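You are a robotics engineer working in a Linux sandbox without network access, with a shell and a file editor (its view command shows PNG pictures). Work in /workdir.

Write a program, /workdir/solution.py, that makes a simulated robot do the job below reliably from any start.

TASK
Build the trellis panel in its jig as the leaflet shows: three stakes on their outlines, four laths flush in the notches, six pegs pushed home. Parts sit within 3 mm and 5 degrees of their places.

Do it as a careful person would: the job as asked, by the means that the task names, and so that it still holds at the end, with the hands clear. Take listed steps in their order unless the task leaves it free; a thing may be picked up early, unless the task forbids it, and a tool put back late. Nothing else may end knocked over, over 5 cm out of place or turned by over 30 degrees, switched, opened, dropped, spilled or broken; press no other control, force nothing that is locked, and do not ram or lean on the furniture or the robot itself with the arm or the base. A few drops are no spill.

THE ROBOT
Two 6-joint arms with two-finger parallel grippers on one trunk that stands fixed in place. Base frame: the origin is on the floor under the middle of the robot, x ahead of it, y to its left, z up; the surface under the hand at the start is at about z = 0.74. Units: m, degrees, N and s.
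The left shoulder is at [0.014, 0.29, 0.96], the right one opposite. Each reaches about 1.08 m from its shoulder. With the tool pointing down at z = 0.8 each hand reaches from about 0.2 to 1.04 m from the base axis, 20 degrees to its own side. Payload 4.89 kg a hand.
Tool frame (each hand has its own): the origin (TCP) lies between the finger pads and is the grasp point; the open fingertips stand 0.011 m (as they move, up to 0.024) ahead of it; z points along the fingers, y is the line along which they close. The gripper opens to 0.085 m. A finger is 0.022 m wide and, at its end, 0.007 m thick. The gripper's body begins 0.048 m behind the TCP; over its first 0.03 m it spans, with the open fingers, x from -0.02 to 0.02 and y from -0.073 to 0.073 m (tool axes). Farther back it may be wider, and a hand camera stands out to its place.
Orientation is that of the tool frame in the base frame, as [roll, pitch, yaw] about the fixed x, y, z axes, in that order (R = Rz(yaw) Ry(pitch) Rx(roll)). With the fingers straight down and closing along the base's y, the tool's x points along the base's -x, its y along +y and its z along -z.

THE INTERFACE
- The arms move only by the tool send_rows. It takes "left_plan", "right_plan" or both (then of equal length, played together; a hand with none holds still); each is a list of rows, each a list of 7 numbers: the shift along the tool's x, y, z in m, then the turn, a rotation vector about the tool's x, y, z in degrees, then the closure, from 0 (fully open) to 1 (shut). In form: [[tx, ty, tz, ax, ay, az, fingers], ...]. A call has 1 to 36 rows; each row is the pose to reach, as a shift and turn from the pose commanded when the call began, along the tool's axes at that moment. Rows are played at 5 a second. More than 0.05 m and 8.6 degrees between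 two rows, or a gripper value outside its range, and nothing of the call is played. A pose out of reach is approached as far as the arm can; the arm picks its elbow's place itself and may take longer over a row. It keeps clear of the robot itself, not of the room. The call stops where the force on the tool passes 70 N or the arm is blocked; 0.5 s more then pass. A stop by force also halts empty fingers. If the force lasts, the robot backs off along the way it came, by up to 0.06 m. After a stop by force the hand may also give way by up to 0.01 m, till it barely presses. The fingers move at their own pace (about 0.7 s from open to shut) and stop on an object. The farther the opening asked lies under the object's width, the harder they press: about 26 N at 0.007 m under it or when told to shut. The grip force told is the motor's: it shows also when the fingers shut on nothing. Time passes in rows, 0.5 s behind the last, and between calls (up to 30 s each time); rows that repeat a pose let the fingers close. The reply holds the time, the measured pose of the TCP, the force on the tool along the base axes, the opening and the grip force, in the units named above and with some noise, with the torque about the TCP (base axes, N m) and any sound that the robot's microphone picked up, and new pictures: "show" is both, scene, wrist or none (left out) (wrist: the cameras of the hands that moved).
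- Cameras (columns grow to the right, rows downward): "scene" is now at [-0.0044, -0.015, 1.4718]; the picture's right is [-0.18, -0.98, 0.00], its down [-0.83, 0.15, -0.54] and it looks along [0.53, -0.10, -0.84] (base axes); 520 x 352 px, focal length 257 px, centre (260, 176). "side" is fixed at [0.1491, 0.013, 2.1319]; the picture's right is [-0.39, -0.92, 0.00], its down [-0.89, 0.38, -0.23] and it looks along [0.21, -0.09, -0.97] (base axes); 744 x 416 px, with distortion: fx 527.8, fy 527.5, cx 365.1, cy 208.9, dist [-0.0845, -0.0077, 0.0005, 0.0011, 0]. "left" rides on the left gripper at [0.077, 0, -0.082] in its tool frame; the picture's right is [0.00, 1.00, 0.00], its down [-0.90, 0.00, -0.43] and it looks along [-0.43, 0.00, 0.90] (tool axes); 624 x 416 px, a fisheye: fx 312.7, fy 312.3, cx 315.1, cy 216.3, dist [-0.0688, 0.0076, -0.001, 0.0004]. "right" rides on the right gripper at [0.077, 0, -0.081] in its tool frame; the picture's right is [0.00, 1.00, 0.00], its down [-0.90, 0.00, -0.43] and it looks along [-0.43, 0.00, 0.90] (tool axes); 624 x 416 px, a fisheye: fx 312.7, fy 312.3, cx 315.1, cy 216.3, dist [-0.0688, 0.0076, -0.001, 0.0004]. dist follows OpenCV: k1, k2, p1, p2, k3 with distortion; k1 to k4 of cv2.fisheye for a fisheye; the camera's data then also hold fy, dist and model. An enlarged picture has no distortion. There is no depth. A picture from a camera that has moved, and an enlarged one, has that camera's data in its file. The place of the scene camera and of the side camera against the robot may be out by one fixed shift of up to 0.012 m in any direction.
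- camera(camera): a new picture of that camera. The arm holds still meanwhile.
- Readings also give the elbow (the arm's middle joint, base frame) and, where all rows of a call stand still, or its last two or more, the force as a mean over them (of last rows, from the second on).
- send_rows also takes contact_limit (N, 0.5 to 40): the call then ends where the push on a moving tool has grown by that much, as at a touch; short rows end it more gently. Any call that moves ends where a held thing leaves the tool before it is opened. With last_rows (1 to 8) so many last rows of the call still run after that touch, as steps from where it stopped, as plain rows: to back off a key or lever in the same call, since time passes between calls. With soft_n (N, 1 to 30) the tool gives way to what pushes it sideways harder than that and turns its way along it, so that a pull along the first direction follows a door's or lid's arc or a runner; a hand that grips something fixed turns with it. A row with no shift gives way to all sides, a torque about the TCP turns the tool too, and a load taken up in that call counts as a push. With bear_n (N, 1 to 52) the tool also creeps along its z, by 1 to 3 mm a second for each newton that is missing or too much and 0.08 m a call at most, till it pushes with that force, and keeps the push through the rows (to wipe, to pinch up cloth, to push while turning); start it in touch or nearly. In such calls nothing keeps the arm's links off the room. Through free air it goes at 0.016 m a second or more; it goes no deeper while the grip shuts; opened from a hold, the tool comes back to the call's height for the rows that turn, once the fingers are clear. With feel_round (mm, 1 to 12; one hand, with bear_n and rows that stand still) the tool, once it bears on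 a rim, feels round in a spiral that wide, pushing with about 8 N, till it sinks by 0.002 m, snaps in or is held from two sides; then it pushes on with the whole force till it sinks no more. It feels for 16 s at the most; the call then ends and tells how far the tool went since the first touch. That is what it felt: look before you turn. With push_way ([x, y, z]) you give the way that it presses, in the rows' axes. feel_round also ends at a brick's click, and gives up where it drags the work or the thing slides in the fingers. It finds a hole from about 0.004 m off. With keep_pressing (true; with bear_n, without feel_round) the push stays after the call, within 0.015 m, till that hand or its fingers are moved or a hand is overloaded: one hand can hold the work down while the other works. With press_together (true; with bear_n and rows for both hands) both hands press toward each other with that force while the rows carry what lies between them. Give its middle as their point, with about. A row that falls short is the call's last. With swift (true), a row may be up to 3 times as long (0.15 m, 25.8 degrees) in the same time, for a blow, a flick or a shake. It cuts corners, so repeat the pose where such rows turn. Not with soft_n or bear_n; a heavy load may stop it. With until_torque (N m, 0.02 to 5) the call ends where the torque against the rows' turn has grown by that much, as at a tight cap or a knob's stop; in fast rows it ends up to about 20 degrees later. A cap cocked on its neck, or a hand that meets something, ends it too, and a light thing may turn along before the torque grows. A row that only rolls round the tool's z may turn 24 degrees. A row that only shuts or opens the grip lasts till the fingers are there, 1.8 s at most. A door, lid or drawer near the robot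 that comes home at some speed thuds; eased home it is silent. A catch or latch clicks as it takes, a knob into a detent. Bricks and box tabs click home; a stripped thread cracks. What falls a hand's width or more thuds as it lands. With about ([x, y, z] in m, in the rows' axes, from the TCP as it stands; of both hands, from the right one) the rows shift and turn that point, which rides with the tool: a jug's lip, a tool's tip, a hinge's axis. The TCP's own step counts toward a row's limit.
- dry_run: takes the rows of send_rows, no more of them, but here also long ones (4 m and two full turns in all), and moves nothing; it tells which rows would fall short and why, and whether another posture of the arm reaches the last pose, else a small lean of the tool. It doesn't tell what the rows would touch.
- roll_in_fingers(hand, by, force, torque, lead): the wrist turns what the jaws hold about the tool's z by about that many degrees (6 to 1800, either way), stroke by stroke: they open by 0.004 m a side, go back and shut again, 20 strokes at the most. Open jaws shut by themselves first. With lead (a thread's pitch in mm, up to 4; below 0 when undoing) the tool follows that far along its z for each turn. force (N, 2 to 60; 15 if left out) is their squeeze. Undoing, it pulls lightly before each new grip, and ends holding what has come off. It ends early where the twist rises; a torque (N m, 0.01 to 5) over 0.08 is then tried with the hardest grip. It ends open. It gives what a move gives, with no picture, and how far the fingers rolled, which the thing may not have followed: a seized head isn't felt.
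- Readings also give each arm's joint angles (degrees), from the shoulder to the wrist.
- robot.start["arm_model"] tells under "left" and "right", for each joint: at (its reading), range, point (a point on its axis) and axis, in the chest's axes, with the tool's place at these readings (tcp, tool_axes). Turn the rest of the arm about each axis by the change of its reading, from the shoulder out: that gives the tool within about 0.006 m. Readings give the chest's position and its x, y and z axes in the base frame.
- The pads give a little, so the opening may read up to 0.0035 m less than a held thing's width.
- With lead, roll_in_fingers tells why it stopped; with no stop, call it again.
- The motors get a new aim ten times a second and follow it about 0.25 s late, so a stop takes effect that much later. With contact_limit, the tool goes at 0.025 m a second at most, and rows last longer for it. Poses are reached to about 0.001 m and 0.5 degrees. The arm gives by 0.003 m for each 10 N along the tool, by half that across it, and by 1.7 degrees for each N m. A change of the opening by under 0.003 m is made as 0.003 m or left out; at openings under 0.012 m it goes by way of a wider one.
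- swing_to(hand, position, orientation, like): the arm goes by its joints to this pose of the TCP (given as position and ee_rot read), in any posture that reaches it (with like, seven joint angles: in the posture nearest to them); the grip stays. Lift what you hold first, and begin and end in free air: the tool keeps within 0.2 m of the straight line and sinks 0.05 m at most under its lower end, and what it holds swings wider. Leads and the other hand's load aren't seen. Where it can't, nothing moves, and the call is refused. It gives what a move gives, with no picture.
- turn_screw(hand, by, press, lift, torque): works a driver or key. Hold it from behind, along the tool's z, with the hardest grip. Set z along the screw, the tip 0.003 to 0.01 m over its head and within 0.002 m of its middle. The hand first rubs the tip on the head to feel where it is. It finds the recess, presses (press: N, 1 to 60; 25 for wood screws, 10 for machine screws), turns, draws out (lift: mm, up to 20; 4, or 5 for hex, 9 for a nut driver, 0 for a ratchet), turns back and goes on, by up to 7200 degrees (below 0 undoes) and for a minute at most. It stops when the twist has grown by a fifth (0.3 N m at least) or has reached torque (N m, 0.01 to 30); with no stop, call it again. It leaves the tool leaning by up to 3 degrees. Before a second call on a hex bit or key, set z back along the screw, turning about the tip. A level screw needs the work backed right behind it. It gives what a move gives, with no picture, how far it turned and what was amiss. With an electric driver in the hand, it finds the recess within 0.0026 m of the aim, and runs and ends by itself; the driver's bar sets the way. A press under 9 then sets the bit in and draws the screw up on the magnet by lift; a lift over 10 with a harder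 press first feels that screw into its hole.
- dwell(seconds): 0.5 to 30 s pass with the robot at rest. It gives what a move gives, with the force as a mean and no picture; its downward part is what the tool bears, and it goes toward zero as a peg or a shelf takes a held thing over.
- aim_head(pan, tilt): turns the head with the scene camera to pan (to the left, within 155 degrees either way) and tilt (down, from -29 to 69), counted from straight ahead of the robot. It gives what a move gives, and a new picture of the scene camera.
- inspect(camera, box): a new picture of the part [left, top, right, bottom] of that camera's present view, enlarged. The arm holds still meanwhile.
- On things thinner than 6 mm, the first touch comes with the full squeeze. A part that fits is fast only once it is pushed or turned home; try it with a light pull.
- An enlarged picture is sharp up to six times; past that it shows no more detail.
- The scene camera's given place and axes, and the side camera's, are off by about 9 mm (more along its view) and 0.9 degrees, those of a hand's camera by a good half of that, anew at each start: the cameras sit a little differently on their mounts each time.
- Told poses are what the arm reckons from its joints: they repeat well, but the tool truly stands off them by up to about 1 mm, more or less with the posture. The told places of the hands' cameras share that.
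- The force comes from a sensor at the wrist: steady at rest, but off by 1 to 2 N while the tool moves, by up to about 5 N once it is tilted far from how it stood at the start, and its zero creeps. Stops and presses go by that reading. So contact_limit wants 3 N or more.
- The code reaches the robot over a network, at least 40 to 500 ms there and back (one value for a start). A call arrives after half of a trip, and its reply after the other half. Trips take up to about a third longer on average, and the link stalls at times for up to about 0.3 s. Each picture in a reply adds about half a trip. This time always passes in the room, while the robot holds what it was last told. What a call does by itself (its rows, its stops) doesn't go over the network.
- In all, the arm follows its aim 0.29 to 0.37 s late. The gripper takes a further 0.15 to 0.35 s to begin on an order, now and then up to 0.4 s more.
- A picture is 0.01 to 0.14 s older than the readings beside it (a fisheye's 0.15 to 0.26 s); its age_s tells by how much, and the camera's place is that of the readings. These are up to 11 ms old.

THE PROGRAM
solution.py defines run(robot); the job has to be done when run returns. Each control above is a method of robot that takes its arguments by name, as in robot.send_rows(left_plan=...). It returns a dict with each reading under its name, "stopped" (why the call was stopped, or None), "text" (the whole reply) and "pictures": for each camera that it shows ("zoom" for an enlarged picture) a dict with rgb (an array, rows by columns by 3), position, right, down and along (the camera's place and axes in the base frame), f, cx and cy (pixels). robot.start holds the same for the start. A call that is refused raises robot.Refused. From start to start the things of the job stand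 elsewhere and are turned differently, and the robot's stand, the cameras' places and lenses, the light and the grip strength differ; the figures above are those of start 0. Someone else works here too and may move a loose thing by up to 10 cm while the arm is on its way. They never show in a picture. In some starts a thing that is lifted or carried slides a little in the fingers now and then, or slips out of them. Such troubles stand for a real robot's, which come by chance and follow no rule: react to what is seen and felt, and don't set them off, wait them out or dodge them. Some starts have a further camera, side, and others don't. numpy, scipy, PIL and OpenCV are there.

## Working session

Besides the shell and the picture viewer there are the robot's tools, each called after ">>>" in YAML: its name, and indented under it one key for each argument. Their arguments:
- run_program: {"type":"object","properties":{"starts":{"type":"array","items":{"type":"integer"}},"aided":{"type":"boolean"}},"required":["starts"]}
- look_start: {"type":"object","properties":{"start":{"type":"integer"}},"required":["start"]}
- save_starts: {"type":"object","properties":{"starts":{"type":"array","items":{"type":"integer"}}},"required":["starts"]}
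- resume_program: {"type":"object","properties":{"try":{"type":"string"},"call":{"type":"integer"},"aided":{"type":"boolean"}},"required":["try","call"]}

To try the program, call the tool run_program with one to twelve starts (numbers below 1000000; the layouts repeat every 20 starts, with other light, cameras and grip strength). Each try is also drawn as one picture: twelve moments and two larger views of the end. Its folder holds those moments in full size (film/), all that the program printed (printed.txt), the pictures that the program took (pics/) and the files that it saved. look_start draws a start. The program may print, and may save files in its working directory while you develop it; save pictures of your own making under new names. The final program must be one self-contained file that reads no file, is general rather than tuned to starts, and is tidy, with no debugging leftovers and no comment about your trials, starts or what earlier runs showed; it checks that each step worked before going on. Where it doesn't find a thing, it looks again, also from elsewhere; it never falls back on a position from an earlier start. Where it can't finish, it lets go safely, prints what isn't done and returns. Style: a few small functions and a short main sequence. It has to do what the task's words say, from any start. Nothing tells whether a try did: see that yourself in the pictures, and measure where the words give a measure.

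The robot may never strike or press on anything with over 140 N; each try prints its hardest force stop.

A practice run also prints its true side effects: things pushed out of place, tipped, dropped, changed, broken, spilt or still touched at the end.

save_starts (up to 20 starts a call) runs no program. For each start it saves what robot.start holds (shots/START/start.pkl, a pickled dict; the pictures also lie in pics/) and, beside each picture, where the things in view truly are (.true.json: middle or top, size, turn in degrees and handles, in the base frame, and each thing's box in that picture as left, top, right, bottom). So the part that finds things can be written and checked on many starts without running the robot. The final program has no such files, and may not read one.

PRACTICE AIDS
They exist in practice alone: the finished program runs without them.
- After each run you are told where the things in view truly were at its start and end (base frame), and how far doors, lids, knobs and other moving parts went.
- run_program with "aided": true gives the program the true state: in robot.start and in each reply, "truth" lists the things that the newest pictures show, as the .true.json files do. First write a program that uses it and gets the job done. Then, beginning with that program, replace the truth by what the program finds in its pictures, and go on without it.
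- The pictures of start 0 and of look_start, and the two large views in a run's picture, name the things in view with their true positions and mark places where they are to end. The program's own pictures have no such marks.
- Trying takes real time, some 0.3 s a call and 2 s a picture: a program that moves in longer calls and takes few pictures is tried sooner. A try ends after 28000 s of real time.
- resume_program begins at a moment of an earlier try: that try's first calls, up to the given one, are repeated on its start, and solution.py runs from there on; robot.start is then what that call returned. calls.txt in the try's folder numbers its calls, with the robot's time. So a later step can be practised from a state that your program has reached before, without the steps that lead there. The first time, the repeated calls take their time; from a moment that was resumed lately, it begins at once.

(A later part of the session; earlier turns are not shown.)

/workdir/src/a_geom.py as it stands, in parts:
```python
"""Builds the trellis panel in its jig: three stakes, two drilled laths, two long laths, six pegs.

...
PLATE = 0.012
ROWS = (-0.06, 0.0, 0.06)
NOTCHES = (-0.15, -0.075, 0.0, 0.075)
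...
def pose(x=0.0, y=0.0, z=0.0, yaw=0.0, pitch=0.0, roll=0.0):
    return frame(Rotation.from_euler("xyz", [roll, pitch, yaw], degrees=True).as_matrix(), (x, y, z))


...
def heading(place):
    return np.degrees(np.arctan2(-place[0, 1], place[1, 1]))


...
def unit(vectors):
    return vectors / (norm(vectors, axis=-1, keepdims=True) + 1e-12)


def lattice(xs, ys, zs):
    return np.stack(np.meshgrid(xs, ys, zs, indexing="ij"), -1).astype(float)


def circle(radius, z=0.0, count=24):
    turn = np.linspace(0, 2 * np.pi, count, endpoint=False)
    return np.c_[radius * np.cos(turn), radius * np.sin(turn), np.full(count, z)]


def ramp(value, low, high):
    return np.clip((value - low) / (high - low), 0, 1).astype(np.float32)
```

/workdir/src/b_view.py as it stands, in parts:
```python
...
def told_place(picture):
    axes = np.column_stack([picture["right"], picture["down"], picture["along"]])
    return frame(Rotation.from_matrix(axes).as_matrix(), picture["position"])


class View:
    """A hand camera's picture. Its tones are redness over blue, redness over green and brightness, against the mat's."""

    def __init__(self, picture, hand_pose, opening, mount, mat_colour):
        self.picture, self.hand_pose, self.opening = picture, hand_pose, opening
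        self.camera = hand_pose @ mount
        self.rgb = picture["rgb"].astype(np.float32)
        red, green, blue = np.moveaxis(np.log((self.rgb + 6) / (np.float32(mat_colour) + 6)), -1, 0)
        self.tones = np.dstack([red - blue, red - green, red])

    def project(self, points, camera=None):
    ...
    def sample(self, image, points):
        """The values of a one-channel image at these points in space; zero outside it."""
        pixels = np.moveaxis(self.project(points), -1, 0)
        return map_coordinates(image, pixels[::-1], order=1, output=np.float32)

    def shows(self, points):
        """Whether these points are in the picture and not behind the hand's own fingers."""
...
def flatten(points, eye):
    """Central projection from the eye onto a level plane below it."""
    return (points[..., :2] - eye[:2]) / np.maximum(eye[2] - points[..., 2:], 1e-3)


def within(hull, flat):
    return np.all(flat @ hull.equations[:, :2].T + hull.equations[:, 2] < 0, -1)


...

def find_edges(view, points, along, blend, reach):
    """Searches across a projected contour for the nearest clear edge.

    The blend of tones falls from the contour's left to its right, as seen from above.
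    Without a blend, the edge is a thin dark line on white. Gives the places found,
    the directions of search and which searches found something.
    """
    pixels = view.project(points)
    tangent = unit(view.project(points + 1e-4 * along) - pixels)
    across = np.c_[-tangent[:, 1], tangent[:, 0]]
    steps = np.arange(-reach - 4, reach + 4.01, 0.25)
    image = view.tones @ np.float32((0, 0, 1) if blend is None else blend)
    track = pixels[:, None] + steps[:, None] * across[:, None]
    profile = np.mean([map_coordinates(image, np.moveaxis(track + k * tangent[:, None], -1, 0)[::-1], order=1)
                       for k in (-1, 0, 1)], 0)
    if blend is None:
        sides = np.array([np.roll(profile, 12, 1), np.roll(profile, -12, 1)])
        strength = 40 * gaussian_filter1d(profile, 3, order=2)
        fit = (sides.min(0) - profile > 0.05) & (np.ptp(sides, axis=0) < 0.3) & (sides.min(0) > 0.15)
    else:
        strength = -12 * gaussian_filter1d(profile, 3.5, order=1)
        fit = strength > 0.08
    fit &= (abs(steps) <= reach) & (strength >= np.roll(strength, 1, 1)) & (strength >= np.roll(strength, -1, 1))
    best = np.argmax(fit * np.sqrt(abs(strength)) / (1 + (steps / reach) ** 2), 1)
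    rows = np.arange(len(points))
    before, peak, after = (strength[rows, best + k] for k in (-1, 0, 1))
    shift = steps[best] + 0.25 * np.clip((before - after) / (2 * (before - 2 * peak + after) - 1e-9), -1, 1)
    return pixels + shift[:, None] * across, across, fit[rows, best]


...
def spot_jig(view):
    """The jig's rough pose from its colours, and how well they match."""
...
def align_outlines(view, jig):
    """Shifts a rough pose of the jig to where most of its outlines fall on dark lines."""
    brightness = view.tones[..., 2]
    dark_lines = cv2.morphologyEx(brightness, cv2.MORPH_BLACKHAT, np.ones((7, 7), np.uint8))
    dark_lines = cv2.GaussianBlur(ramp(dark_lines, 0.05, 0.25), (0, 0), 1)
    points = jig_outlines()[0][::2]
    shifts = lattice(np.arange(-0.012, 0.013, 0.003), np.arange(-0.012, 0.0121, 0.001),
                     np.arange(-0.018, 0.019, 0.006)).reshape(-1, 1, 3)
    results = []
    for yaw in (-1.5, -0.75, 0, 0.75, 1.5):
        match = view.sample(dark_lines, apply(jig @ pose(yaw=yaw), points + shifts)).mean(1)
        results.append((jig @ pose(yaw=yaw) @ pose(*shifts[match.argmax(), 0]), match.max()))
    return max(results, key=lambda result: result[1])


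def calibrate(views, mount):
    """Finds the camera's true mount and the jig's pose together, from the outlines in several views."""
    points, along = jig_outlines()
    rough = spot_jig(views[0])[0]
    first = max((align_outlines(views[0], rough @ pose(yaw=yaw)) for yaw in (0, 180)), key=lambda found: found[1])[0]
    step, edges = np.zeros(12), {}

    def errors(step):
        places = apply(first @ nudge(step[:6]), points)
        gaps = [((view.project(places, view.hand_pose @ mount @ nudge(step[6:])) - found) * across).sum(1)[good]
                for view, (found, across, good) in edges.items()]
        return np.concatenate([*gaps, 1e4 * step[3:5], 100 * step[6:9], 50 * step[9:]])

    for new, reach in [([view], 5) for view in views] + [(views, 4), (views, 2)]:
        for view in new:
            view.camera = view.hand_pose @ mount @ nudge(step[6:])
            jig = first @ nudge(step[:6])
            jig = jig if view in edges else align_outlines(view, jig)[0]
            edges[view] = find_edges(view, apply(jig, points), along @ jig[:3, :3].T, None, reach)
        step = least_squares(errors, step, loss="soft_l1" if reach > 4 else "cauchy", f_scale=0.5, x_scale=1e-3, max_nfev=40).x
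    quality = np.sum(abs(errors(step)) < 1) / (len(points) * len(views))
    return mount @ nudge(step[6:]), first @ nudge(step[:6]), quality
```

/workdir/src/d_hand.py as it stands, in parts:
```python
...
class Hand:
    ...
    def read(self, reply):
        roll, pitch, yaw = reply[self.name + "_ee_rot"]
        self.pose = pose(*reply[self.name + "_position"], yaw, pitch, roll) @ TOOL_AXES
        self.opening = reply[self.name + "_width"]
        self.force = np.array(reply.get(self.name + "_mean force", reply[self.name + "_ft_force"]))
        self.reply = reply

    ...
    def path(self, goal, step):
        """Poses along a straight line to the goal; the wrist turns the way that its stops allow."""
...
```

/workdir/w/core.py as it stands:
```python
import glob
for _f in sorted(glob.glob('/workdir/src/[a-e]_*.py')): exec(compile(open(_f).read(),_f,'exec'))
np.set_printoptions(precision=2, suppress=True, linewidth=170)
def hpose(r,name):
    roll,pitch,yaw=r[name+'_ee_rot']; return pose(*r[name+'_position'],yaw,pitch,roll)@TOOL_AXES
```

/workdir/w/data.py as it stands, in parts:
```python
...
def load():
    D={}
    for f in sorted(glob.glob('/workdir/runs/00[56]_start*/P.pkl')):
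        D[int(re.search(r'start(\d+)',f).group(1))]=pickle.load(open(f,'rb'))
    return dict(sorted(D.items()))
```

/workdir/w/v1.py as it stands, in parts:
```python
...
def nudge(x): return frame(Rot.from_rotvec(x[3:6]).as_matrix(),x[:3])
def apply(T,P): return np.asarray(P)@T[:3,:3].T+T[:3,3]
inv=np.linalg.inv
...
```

```bash
cd /workdir; cat > src/c_parts.py <<'E'


# ---------------------------------------------------------------- the parts

def block(start, end, top, half_width=0.01, end_half_width=0.01, bottom=-0.008):
    """Corner points of a length of stick; at full height its top edges are chamfered."""
    chamfer = 0.0025 * (top > 0)
    return np.array([(x, side * max(half - inset, 0.001), z)
                     for x, half in ((start, half_width), (end, end_half_width)) for side in (-1, 1)
                     for inset, z in ((0, bottom), (0, top - chamfer), (chamfer, top))])


def between(places, length):
    """The stretches of a stick that notches at these places leave whole."""
    cuts = [-length / 2, *(place + side * 0.0104 for place in places for side in (-1, 1)), length / 2]
    return list(zip(cuts[::2], cuts[1::2]))


class Stick:
    """A stake or lath."""

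    def __init__(self, name, length):
        self.name, self.length = name, length
        self.ends = np.array([(-length / 2, 0, 0), (length / 2, 0, 0)])

    def hollows(self, place, eye):
        return np.empty((0, 3)), np.empty((0, 3))


class Stake(Stick):
    def __init__(self):
        super().__init__("stake", 0.36)
        self.pieces = [block(-0.18, 0.14, 0), block(0.14, 0.18, 0.008, 0.01, 0.002)]
        self.pieces += [block(start, min(end, 0.14), 0.008) for start, end in between(NOTCHES, 0.36)]

    def hollows(self, place, eye):
        """Points on the notches' upper edges, and the edges' directions."""
        points = lattice(np.ravel(between(NOTCHES, 0.36))[1:-1], np.linspace(-0.005, 0.005, 6), [0.008]).reshape(-1, 3)
        along = np.repeat([(0, 1, 0), (0, -1, 0)] * 4, 6, 0)
        return apply(place, points), along @ place[:3, :3].T

    def likeness(self, view):
        return ramp(view.warmth, 0.9, 1.2) * ramp(view.brightness, -0.1, 0.3)


class Lath(Stick):
    def __init__(self, name, length):
        super().__init__(name, length)
        self.pieces = [block(-length / 2, length / 2, 0.008, bottom=0)]
        self.pieces += [block(start, end, 0.008, bottom=-0.007) for start, end in between(ROWS, length)]

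    def likeness(self, view):
        return ramp(view.warmth, 0.2, 0.4) * ramp(-view.warmth, -1.35, -1.15) * ramp(view.brightness, 0.1, 0.4)


class Peg:
    name = "peg"
    pieces = [np.vstack([circle(0.007, 0), circle(0.007, 0.0113), circle(0.0043, 0.014)]),
              np.vstack([circle(0.004, 0), circle(0.004, -0.0115), circle(0.0025, -0.014)])]

    def hollows(self, place, eye):
        return np.empty((0, 3)), np.empty((0, 3))

    def likeness(self, view):
        return ramp(view.warmth, 0.45, 0.75) * ramp(-view.brightness, -0.55, -0.3)


STAKE, DRILLED_LATH, LONG_LATH, PEG = Stake(), Lath("drilled lath", 0.166), Lath("long lath", 0.21), Peg()


def contour(part, place, view):
    """Points on the part's silhouette and on its notches' edges, with the part's wood to their left."""
    eye = view.camera[:3, 3]
    pieces = [apply(place, piece) for piece in part.pieces]
    hulls = [ConvexHull(flatten(piece, eye)) for piece in pieces]
    points, along = [], []
    for piece, hull in zip(pieces, hulls):
        ring = piece[hull.vertices]
        for start, end in zip(ring, np.roll(ring, -1, 0)):
            count = int(np.clip(norm(end - start) / 0.0025, 1, 10))
            points += [start + (k + 0.5) / count * (end - start) for k in range(count)]
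            along += [unit(end - start)] * count
    points, along = np.array(points), np.array(along)
    beside = flatten(points + 0.0003 * unit(np.cross(along, eye - points)), eye)
    outer = ~np.any([within(hull, beside) for hull in hulls], 0)
    points, along = (np.vstack(pair) for pair in zip((points[outer], along[outer]), part.hollows(place, eye)))
    shown = view.shows(points)
    return points[shown], along[shown]


def fit(part, views, place, freedom, reaches=(8, 4, 2.5)):
    """Moves a guessed pose onto the part's edges, mostly within the given freedom along and about its own axes.

    Gives the pose, the contour's points in the part's frame and which of them lie on an edge.
    """
    weights, step = 1 / np.r_[freedom[:3], np.radians(freedom[3:])], np.zeros(6)

    def gaps(step):
        return np.concatenate([((view.project(apply(place @ nudge(step), points)) - found) * across).sum(1)
                               for view, points, found, across, _ in edges])

    for reach in reaches:
        edges, current = [], place @ nudge(step)
        for view in views:
            points, along = contour(part, current, view)
            edges.append((view, apply(inv(current), points), *find_edges(view, points, along, part.blend(view), reach)))
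        good = np.concatenate([edge[-1] for edge in edges])

        def errors(step):
            spread = reach / 5
            return np.r_[np.sign(gap := gaps(step)[good]) * np.sqrt(np.log1p((gap / spread) ** 2)), weights * step]

        step = least_squares(errors, step, x_scale=1e-3, max_nfev=25).x
    return place @ nudge(step), np.vstack([edge[1] for edge in edges]), good & (abs(gaps(step)) < 1.3)
E
sed -n 1,30p w/v1.py; grep -n "C.pkl" -B12 w/v1.py | tail -30
```

```text
import numpy as np, cv2
from scipy.spatial.transform import Rotation as Rot
from scipy.ndimage import map_coordinates, gaussian_filter1d
from scipy.optimize import least_squares
from cam import tool
np.set_printoptions(precision=2,suppress=True,linewidth=170)
TABLE=.74
def rz(a): return Rot.from_euler('z',a,degrees=True).as_matrix()
def frame(R=np.eye(3),p=(0,0,0)):
    T=np.eye(4);T[:3,:3]=R;T[:3,3]=p;return T
def nudge(x): return frame(Rot.from_rotvec(x[3:6]).as_matrix(),x[:3])
def apply(T,P): return np.asarray(P)@T[:3,:3].T+T[:3,3]
inv=np.linalg.inv
class View:
    def __init__(s,r,h,mount=None):
        s.pic=p=r['pictures'][h]; s.h=h
        s.tool=frame(tool(r,h),r[h+'_position'])
        s.told=inv(s.tool)@frame(Rot.from_matrix(np.column_stack([p['right'],p['down'],p['along']])).as_matrix(),p['position'])
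        s.rgb=p['rgb'].astype(np.float32); s.set(s.told if mount is None else mount)
    def set(s,m): s.cam=s.tool@m
    def px(s,P):
        p=s.pic; v=(np.asarray(P)-s.cam[:3,3])@s.cam[:3,:3]
        r=np.hypot(v[...,0],v[...,1])+1e-12; t=np.arctan2(r,v[...,2]); k=p['dist']; t2=t*t
        m=t*(1+t2*(k[0]+t2*(k[1]+t2*(k[2]+t2*k[3]))))/r
        return np.stack([p['cx']+p['f']*m*v[...,0],p['cy']+p['fy']*m*v[...,1]],-1)
    def at(s,img,P):
        uv=s.px(P).astype(np.float32); sh=uv.shape[:-1]; uv=uv.reshape(-1,sh[-1],2)
        o=cv2.remap(img,uv[...,0],uv[...,1],cv2.INTER_LINEAR); return o.reshape(sh+img.shape[2:])
def grid(x0,x1,y0,y1,z,res):
    X,Y=np.meshgrid(np.arange(x0,x1,res),np.arange(y0,y1,res),indexing='ij'); return np.stack([X,Y,X*0+z],-1)
83-if __name__=='__main__':
84-    from data import *
85-    import time
86-    D=load(); C={}
87-    for s,(T,P) in D.items():
88-        for h in('left','right'):
89-            t=time.time()
90-            V=[View(r,h) for n,hh,r in P if hh==h and n=='jig']
91-            sc,J=find_jig(V[0]); sc0,J0=find_jig(View(P[h=='right'][2],h))
92-            J,m,x,R=calibrate(V,J,V[0].told)
93-            C[s,h]=J,m
94-            print(s,h[0],round(sc0,2),round(sc,2),J[:3,3]*1000,Rot.from_matrix(J[:3,:3]).as_euler('xyz',degrees=True),m[:3,3]*1000,' '.join('%d:%.2f'%(len(e),np.median(abs(e))) for e in R),round(time.time()-t,1))
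95:    pickle.dump(C,open('C.pkl','wb'))
```

```bash
cd /workdir; python - <<'E'
s=open('src/b_view.py').read()
s=s.replace('''"""A hand camera's picture. Its tones are redness over blue, redness over green and brightness, against the mat's."""''','''"""A hand camera's picture, with its warmth, greenness and brightness measured against the mat's colour."""''')
s=s.replace("        self.tones = np.dstack([red - blue, red - green, red])\n","        self.warmth, self.greenness, self.brightness = 2 * red - green - blue, 2 * green - red - blue, red\n")
s=s.replace("def find_edges(view, points, along, blend, reach):","def find_edges(view, points, along, reach, contrast=None):")
s=s.replace('''    The blend of tones falls from the contour's left to its right, as seen from above.
    Without a blend, the edge is a thin dark line on white. Gives the places found,''','''    The contrast image falls from the contour's left to its right, as seen from above.
    Without one, the edge is a thin dark line on white. Gives the places found,''')
s=s.replace("    image = view.tones @ np.float32((0, 0, 1) if blend is None else blend)\n","    image = view.brightness if contrast is None else contrast\n")
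s=s.replace("    if blend is None:","    if contrast is None:")
s=s.replace('''    brightness = view.tones[..., 2]
    dark_lines = cv2.morphologyEx(brightness,''','''    dark_lines = cv2.morphologyEx(view.brightness,''')
s=s.replace("along @ jig[:3, :3].T, None, reach)","along @ jig[:3, :3].T, reach)")
s+='''

def mat_colour(view, jig):
    """The colour of the mat round the jig."""
    ground = lattice(np.arange(-0.3, 0.3, 0.01), (-0.11, -0.1, 0.1, 0.11, 0.12), [-PLATE]).reshape(-1, 3)
    ground = apply(jig, np.vstack([ground, lattice((-0.25, -0.23, 0.23, 0.25), np.arange(-0.1, 0.1, 0.01), [-PLATE]).reshape(-1, 3)]))
    colours = np.column_stack([view.sample(view.rgb[..., channel], ground[view.shows(ground)]) for channel in range(3)])
    blueness = colours[:, 2] / (colours[:, 0] + 10)
    return np.median(colours[blueness >= np.median(blueness)], 0)
'''
open('src/b_view.py','w').write(s)
s=open('src/c_parts.py').read()
s=s.replace("find_edges(view, points, along, part.blend(view), reach)","find_edges(view, points, along, reach, part.contrast(view))")
s=s.replace('''length / 2, 0, 0)])

''','''length / 2, 0, 0)])

    def contrast(self, view):
        return view.warmth

''')
s=s.replace('''    def likeness(self, view):
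        return ramp(view.warmth, 0.45''','''    def contrast(self, view):
        return view.warmth - 0.5 * view.brightness

    def likeness(self, view):
        return ramp(view.warmth, 0.45''')
open('src/c_parts.py','w').write(s)
E
cd w; cat > ds.py <<'E'
from core import *; from data import load; import pickle,os
KIND={'notched stake':STAKE,'drilled lath':DRILLED_LATH,'long lath':LONG_LATH,'wooden peg':PEG}
def dataset():
    D=load(); C=pickle.load(open('C2.pkl','rb')) if os.path.exists('C2.pkl') else {}
    for s,(T,P) in D.items():
        for h in('left','right'):
            R=[(n,r) for n,hh,r in P if hh==h]
            if (s,h) not in C:
                m=inv(hpose(R[0][1],h))@told_place(R[0][1]['pictures'][h])
                J=[r for n,r in R if n=='jig']
                v=View(J[0]['pictures'][h],hpose(J[0],h),.085,m,(90,90,90)); col=mat_colour(v,spot_jig(v)[0])
                V=[View(r['pictures'][h],hpose(r,h),.085,m,col) for r in [J[i] for i in (0,2,3,1,4)]]
                m,j,q=calibrate(V,m); C[s,h]=m,j,col; print(s,h,j[:3,3]*1000,heading(j),q,col); pickle.dump(C,open('C2.pkl','wb'))
            m,j,col=C[s,h]
            yield s,h,j,T,[(n,View(r['pictures'][h],hpose(r,h),.085,m,col)) for n,r in R]
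def draw(v,part,place,im=None,k=3,col=(255,0,0)):
    if im is None: im=cv2.resize(v.picture['rgb'],None,fx=k,fy=k,interpolation=cv2.INTER_CUBIC)
    p,a=contour(part,place,v)
    for q in v.project(p): cv2.circle(im,tuple(np.int32((q+.5)*k*16-8)),16,col,-1,cv2.LINE_AA,4)
    return im
if __name__=='__main__':
    for x in dataset(): pass
E
python ds.py
```

```text
0 left [ 547.33 -139.6   756.27] 90.13190236537825 0.8772357723577235 [ 85.03  96.53 108.19]
0 right [ 548.17 -138.85  754.43] 90.07547157834543 0.8780487804878049 [73.26 86.87 99.68]
1 left [697.87 -40.31 752.94] 89.88694884411635 0.8804878048780488 [60.24 73.32 83.92]
1 right [698.11 -40.65 754.95] 89.91056484766753 0.8796747967479674 [70.1  82.03 96.39]
2 left [597.58   9.64 753.53] 90.0515820853781 0.8821138211382114 [ 87.48 106.5  129.78]
2 right [597.57   9.7  751.44] 89.88079542082855 0.8813008130081301 [ 93.92 112.32 137.44]
3 left [647.68  60.16 753.24] 89.9333988463509 0.8772357723577235 [ 82.09 101.53 116.18]
3 right [647.68  59.59 752.43] 89.97868950189418 0.8772357723577235 [ 83.31  98.64 107.  ]
4 left [697.84 -90.07 752.2 ] 89.96827294508294 0.8829268292682927 [ 91.41 100.79 111.79]
4 right [697.81 -90.13 753.22] 90.00425335861988 0.8813008130081301 [ 83.75  95.57 104.84]
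5 left [ 697.   -121.26  757.44] 90.52138019314427 0.6471544715447154 [62.04 76.9  91.22]
5 right [ 697.33 -140.33  752.73] 89.92604833583793 0.8813008130081301 [ 77.97  93.96 110.67]
6 left [697.72 -40.6  752.71] 89.9864769454102 0.8804878048780488 [76.65 87.76 92.06]
6 right [697.97 -40.59 754.36] 89.87554238250623 0.8780487804878049 [110.71 126.96 135.01]
7 left [647.53 -90.14 752.85] 90.0419022746044 0.8796747967479674 [63.4  71.17 80.35]
7 right [647.55 -90.31 752.6 ] 89.93222309202513 0.8788617886178862 [ 83.02  96.   106.05]
8 left [647.84 -40.09 752.47] 90.05059945971134 0.8804878048780488 [68.93 80.35 95.44]
8 right [647.93 -40.64 754.01] 90.0228603832455 0.8764227642276423 [ 72.03  89.   106.88]
9 left [597.93 -90.64 753.69] 89.94200070010687 0.8796747967479674 [70.42 83.34 95.71]
9 right [598.06 -90.24 751.67] 90.0325790930202 0.8796747967479674 [ 91.7  108.93 124.07]
11 left [548.19  10.33 753.55] 90.05079050752829 0.8813008130081301 [ 77.62  92.78 104.51]
11 right [547.69  10.   752.78] 90.01598898257976 0.8813008130081301 [ 84.18  97.03 107.21]
12 left [547.42 -39.37 752.24] 90.11580892468457 0.8317073170731707 [110.   132.07 146.81]
12 right [547.73 -40.26 752.83] 89.99787984008658 0.8252032520325203 [111.49 136.05 151.81]
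13 left [697.85  59.68 752.89] 90.11329597223487 0.8804878048780488 [102.34 117.56 130.97]
13 right [697.68  58.89 752.73] 89.99645818024777 0.8788617886178862 [121.81 137.75 145.7 ]
15 left [597.75 -90.07 754.  ] 90.01290601633704 0.8804878048780488 [ 75.48  89.02 105.  ]
15 right [598.25 -90.98 753.67] 89.86695433179732 0.8804878048780488 [ 81.48  97.32 117.65]
18 left [ 747.2  -140.31  755.26] 89.91772086243682 0.8373983739837398 [54.65 67.11 78.59]
18 right [ 747.93 -141.2   751.05] 89.94793008233135 0.8813008130081301 [58.92 71.76 81.92]
19 left [548.01   9.92 753.3 ] 90.14529813550544 0.8829268292682927 [ 89.89 108.12 123.36]
19 right [547.76   9.81 752.24] 89.99037721391915 0.8821138211382114 [ 87.96 107.71 123.52]
```

```bash
cd /workdir/w; cat > t2.py <<'E'
from ds import *; from mont import mont
D=load()
for s,(T,P) in D.items():
    for h in('left','right'):
        R=[(n,r) for n,hh,r in P if hh==h]
        m=inv(hpose(R[0][1],h))@told_place(R[0][1]['pictures'][h])
        J=[r for n,r in R if n=='jig']
        o=[]
        for r in (R[0][1],J[0]):
            v=View(r['pictures'][h],hpose(r,h),.085,m,(90,90,90)); j,sc=spot_jig(v); 
            a=[align_outlines(v,j@pose(yaw=y)) for y in (0,180)]
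            o+=[j[:2,3]*1000,int(heading(j)),round(float(sc),2),a[0][0][:3,3]*1000,round(float(a[0][1]),2),round(float(a[1][1]),2),'|']
        print(s,h[0],*o)
E
python t2.py
```

```text
0 l [ 544. -156.] 88 0.77 [ 542.   -155.98  758.  ] 0.49 0.46 | [ 540. -148.] 88 0.68 [ 542.95 -154.03  758.  ] 0.67 0.52 |
0 r [ 548. -128.] 88 0.79 [ 550.97 -131.03  758.  ] 0.36 0.37 | [ 548. -132.] 88 0.71 [ 546.97 -134.99  764.  ] 0.63 0.51 |
1 l [696. -36.] 92 0.81 [697.05 -41.99 752.  ] 0.43 0.37 | [696. -36.] 89 0.79 [696.12 -45.   752.  ] 0.67 0.54 |
1 r [692. -44.] 89 0.74 [697. -41. 740.] 0.4 0.4 | [696. -40.] 92 0.71 [699.05 -45.97 746.  ] 0.71 0.53 |
2 l [596.   8.] 89 0.84 [595.   2. 752.] 0.41 0.34 | [596.   8.] 89 0.77 [597.   2. 746.] 0.66 0.54 |
2 r [592.  12.] 89 0.86 [592.  12. 752.] 0.4 0.4 | [592.  12.] 89 0.79 [593.   6. 752.] 0.69 0.53 |
3 l [648.  52.] 92 0.8 [643.07  48.89 764.  ] 0.42 0.35 | [640.  52.] 92 0.71 [642.13  46.05 758.  ] 0.6 0.52 |
3 r [644.  60.] 89 0.8 [642.  57. 758.] 0.4 0.4 | [644.  56.] 88 0.67 [641.97  53.02 764.  ] 0.57 0.5 |
4 l [692. -88.] 89 0.79 [692. -94. 752.] 0.46 0.4 | [692. -88.] 89 0.71 [694. -91. 752.] 0.67 0.49 |
4 r [704. -92.] 89 0.81 [702. -92. 752.] 0.36 0.34 | [700. -92.] 92 0.69 [ 702.08 -100.98  752.  ] 0.59 0.5 |
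5 l [ 704. -152.] 88 0.77 [ 701.03 -148.97  764.  ] 0.28 0.28 | [ 704. -144.] 92 0.67 [ 703.05 -150.01  758.  ] 0.57 0.51 |
5 r [ 704. -136.] 89 0.73 [ 701.04 -132.96  758.  ] 0.25 0.29 | [ 700. -136.] 88 0.7 [ 696.95 -141.97  758.  ] 0.7 0.54 |
6 l [708. -48.] 92 0.79 [703.   -48.04 764.  ] 0.41 0.37 | [700. -44.] 92 0.75 [700.03 -47.   758.  ] 0.7 0.51 |
6 r [692. -40.] 89 0.77 [687. -28. 770.] 0.18 0.2 | [692. -40.] 88 0.7 [691.92 -49.   758.  ] 0.57 0.5 |
7 l [652. -96.] 92 0.8 [649.   -96.03 764.  ] 0.39 0.35 | [648. -92.] 92 0.73 [646.03 -95.02 758.  ] 0.7 0.56 |
7 r [644. -92.] 89 0.81 [642. -95. 758.] 0.41 0.37 | [644. -96.] 92 0.68 [ 643.05 -102.01  758.  ] 0.64 0.5 |
8 l [652. -36.] 92 0.82 [651.03 -39.01 752.  ] 0.45 0.37 | [648. -40.] 89 0.75 [649.04 -42.99 746.  ] 0.66 0.55 |
8 r [644. -48.] 89 0.84 [644. -48. 752.] 0.33 0.35 | [640. -44.] 88 0.74 [642.92 -53.03 758.  ] 0.68 0.55 |
9 l [600. -96.] 92 0.8 [600.03 -99.   758.  ] 0.49 0.42 | [596. -92.] 92 0.73 [597.05 -97.99 758.  ] 0.7 0.53 |
9 r [592. -92.] 89 0.84 [593. -95. 752.] 0.39 0.36 | [592. -92.] 89 0.65 [594. -98. 752.] 0.69 0.52 |
11 l [548.  20.] 88 0.82 [549.97  16.98 752.  ] 0.4 0.32 | [548.  20.] 88 0.78 [550.95  13.97 752.  ] 0.73 0.55 |
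11 r [544.  16.] 89 0.84 [545.  16. 752.] 0.3 0.31 | [544.  12.] 88 0.75 [546.95   5.97 752.  ] 0.62 0.53 |
12 l [540. -48.] 92 0.8 [542.   -47.98 758.  ] 0.42 0.38 | [540. -44.] 92 0.7 [542.   -43.98 752.  ] 0.62 0.49 |
12 r [544. -36.] 89 0.83 [545. -30. 740.] 0.36 0.35 | [544. -28.] 92 0.69 [547.08 -36.97 746.  ] 0.7 0.52 |
13 l [696.  60.] 88 0.73 [695.95  54.   752.  ] 0.37 0.3 | [696.  60.] 89 0.77 [696.  57. 752.] 0.7 0.51 |
13 r [688.  68.] 89 0.79 [692.  56. 740.] 0.34 0.34 | [692.  68.] 89 0.79 [693.  62. 752.] 0.65 0.49 |
15 l [ 596. -100.] 92 0.81 [ 595.03 -103.01  758.  ] 0.47 0.41 | [596. -96.] 92 0.7 [598.   -95.98 752.  ] 0.64 0.52 |
15 r [600. -88.] 89 0.86 [600. -91. 752.] 0.39 0.37 | [600. -88.] 88 0.77 [600.92 -97.01 752.  ] 0.64 0.52 |
18 l [ 744. -136.] 89 0.77 [ 744. -139.  752.] 0.4 0.38 | [ 744. -140.] 89 0.66 [ 746. -143.  746.] 0.6 0.5 |
18 r [ 736. -140.] 92 0.65 [ 745.95 -133.91  740.  ] 0.25 0.29 | [ 744. -136.] 89 0.78 [ 743. -142.  752.] 0.64 0.53 |
19 l [552.   8.] 88 0.79 [548.97   5.03 758.  ] 0.45 0.39 | [548.   8.] 92 0.73 [550.05   2.02 758.  ] 0.6 0.51 |
19 r [536.  12.] 89 0.78 [538.   9. 758.] 0.42 0.41 | [540.  12.] 92 0.72 [542.03   9.02 758.  ] 0.66 0.51 |
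```

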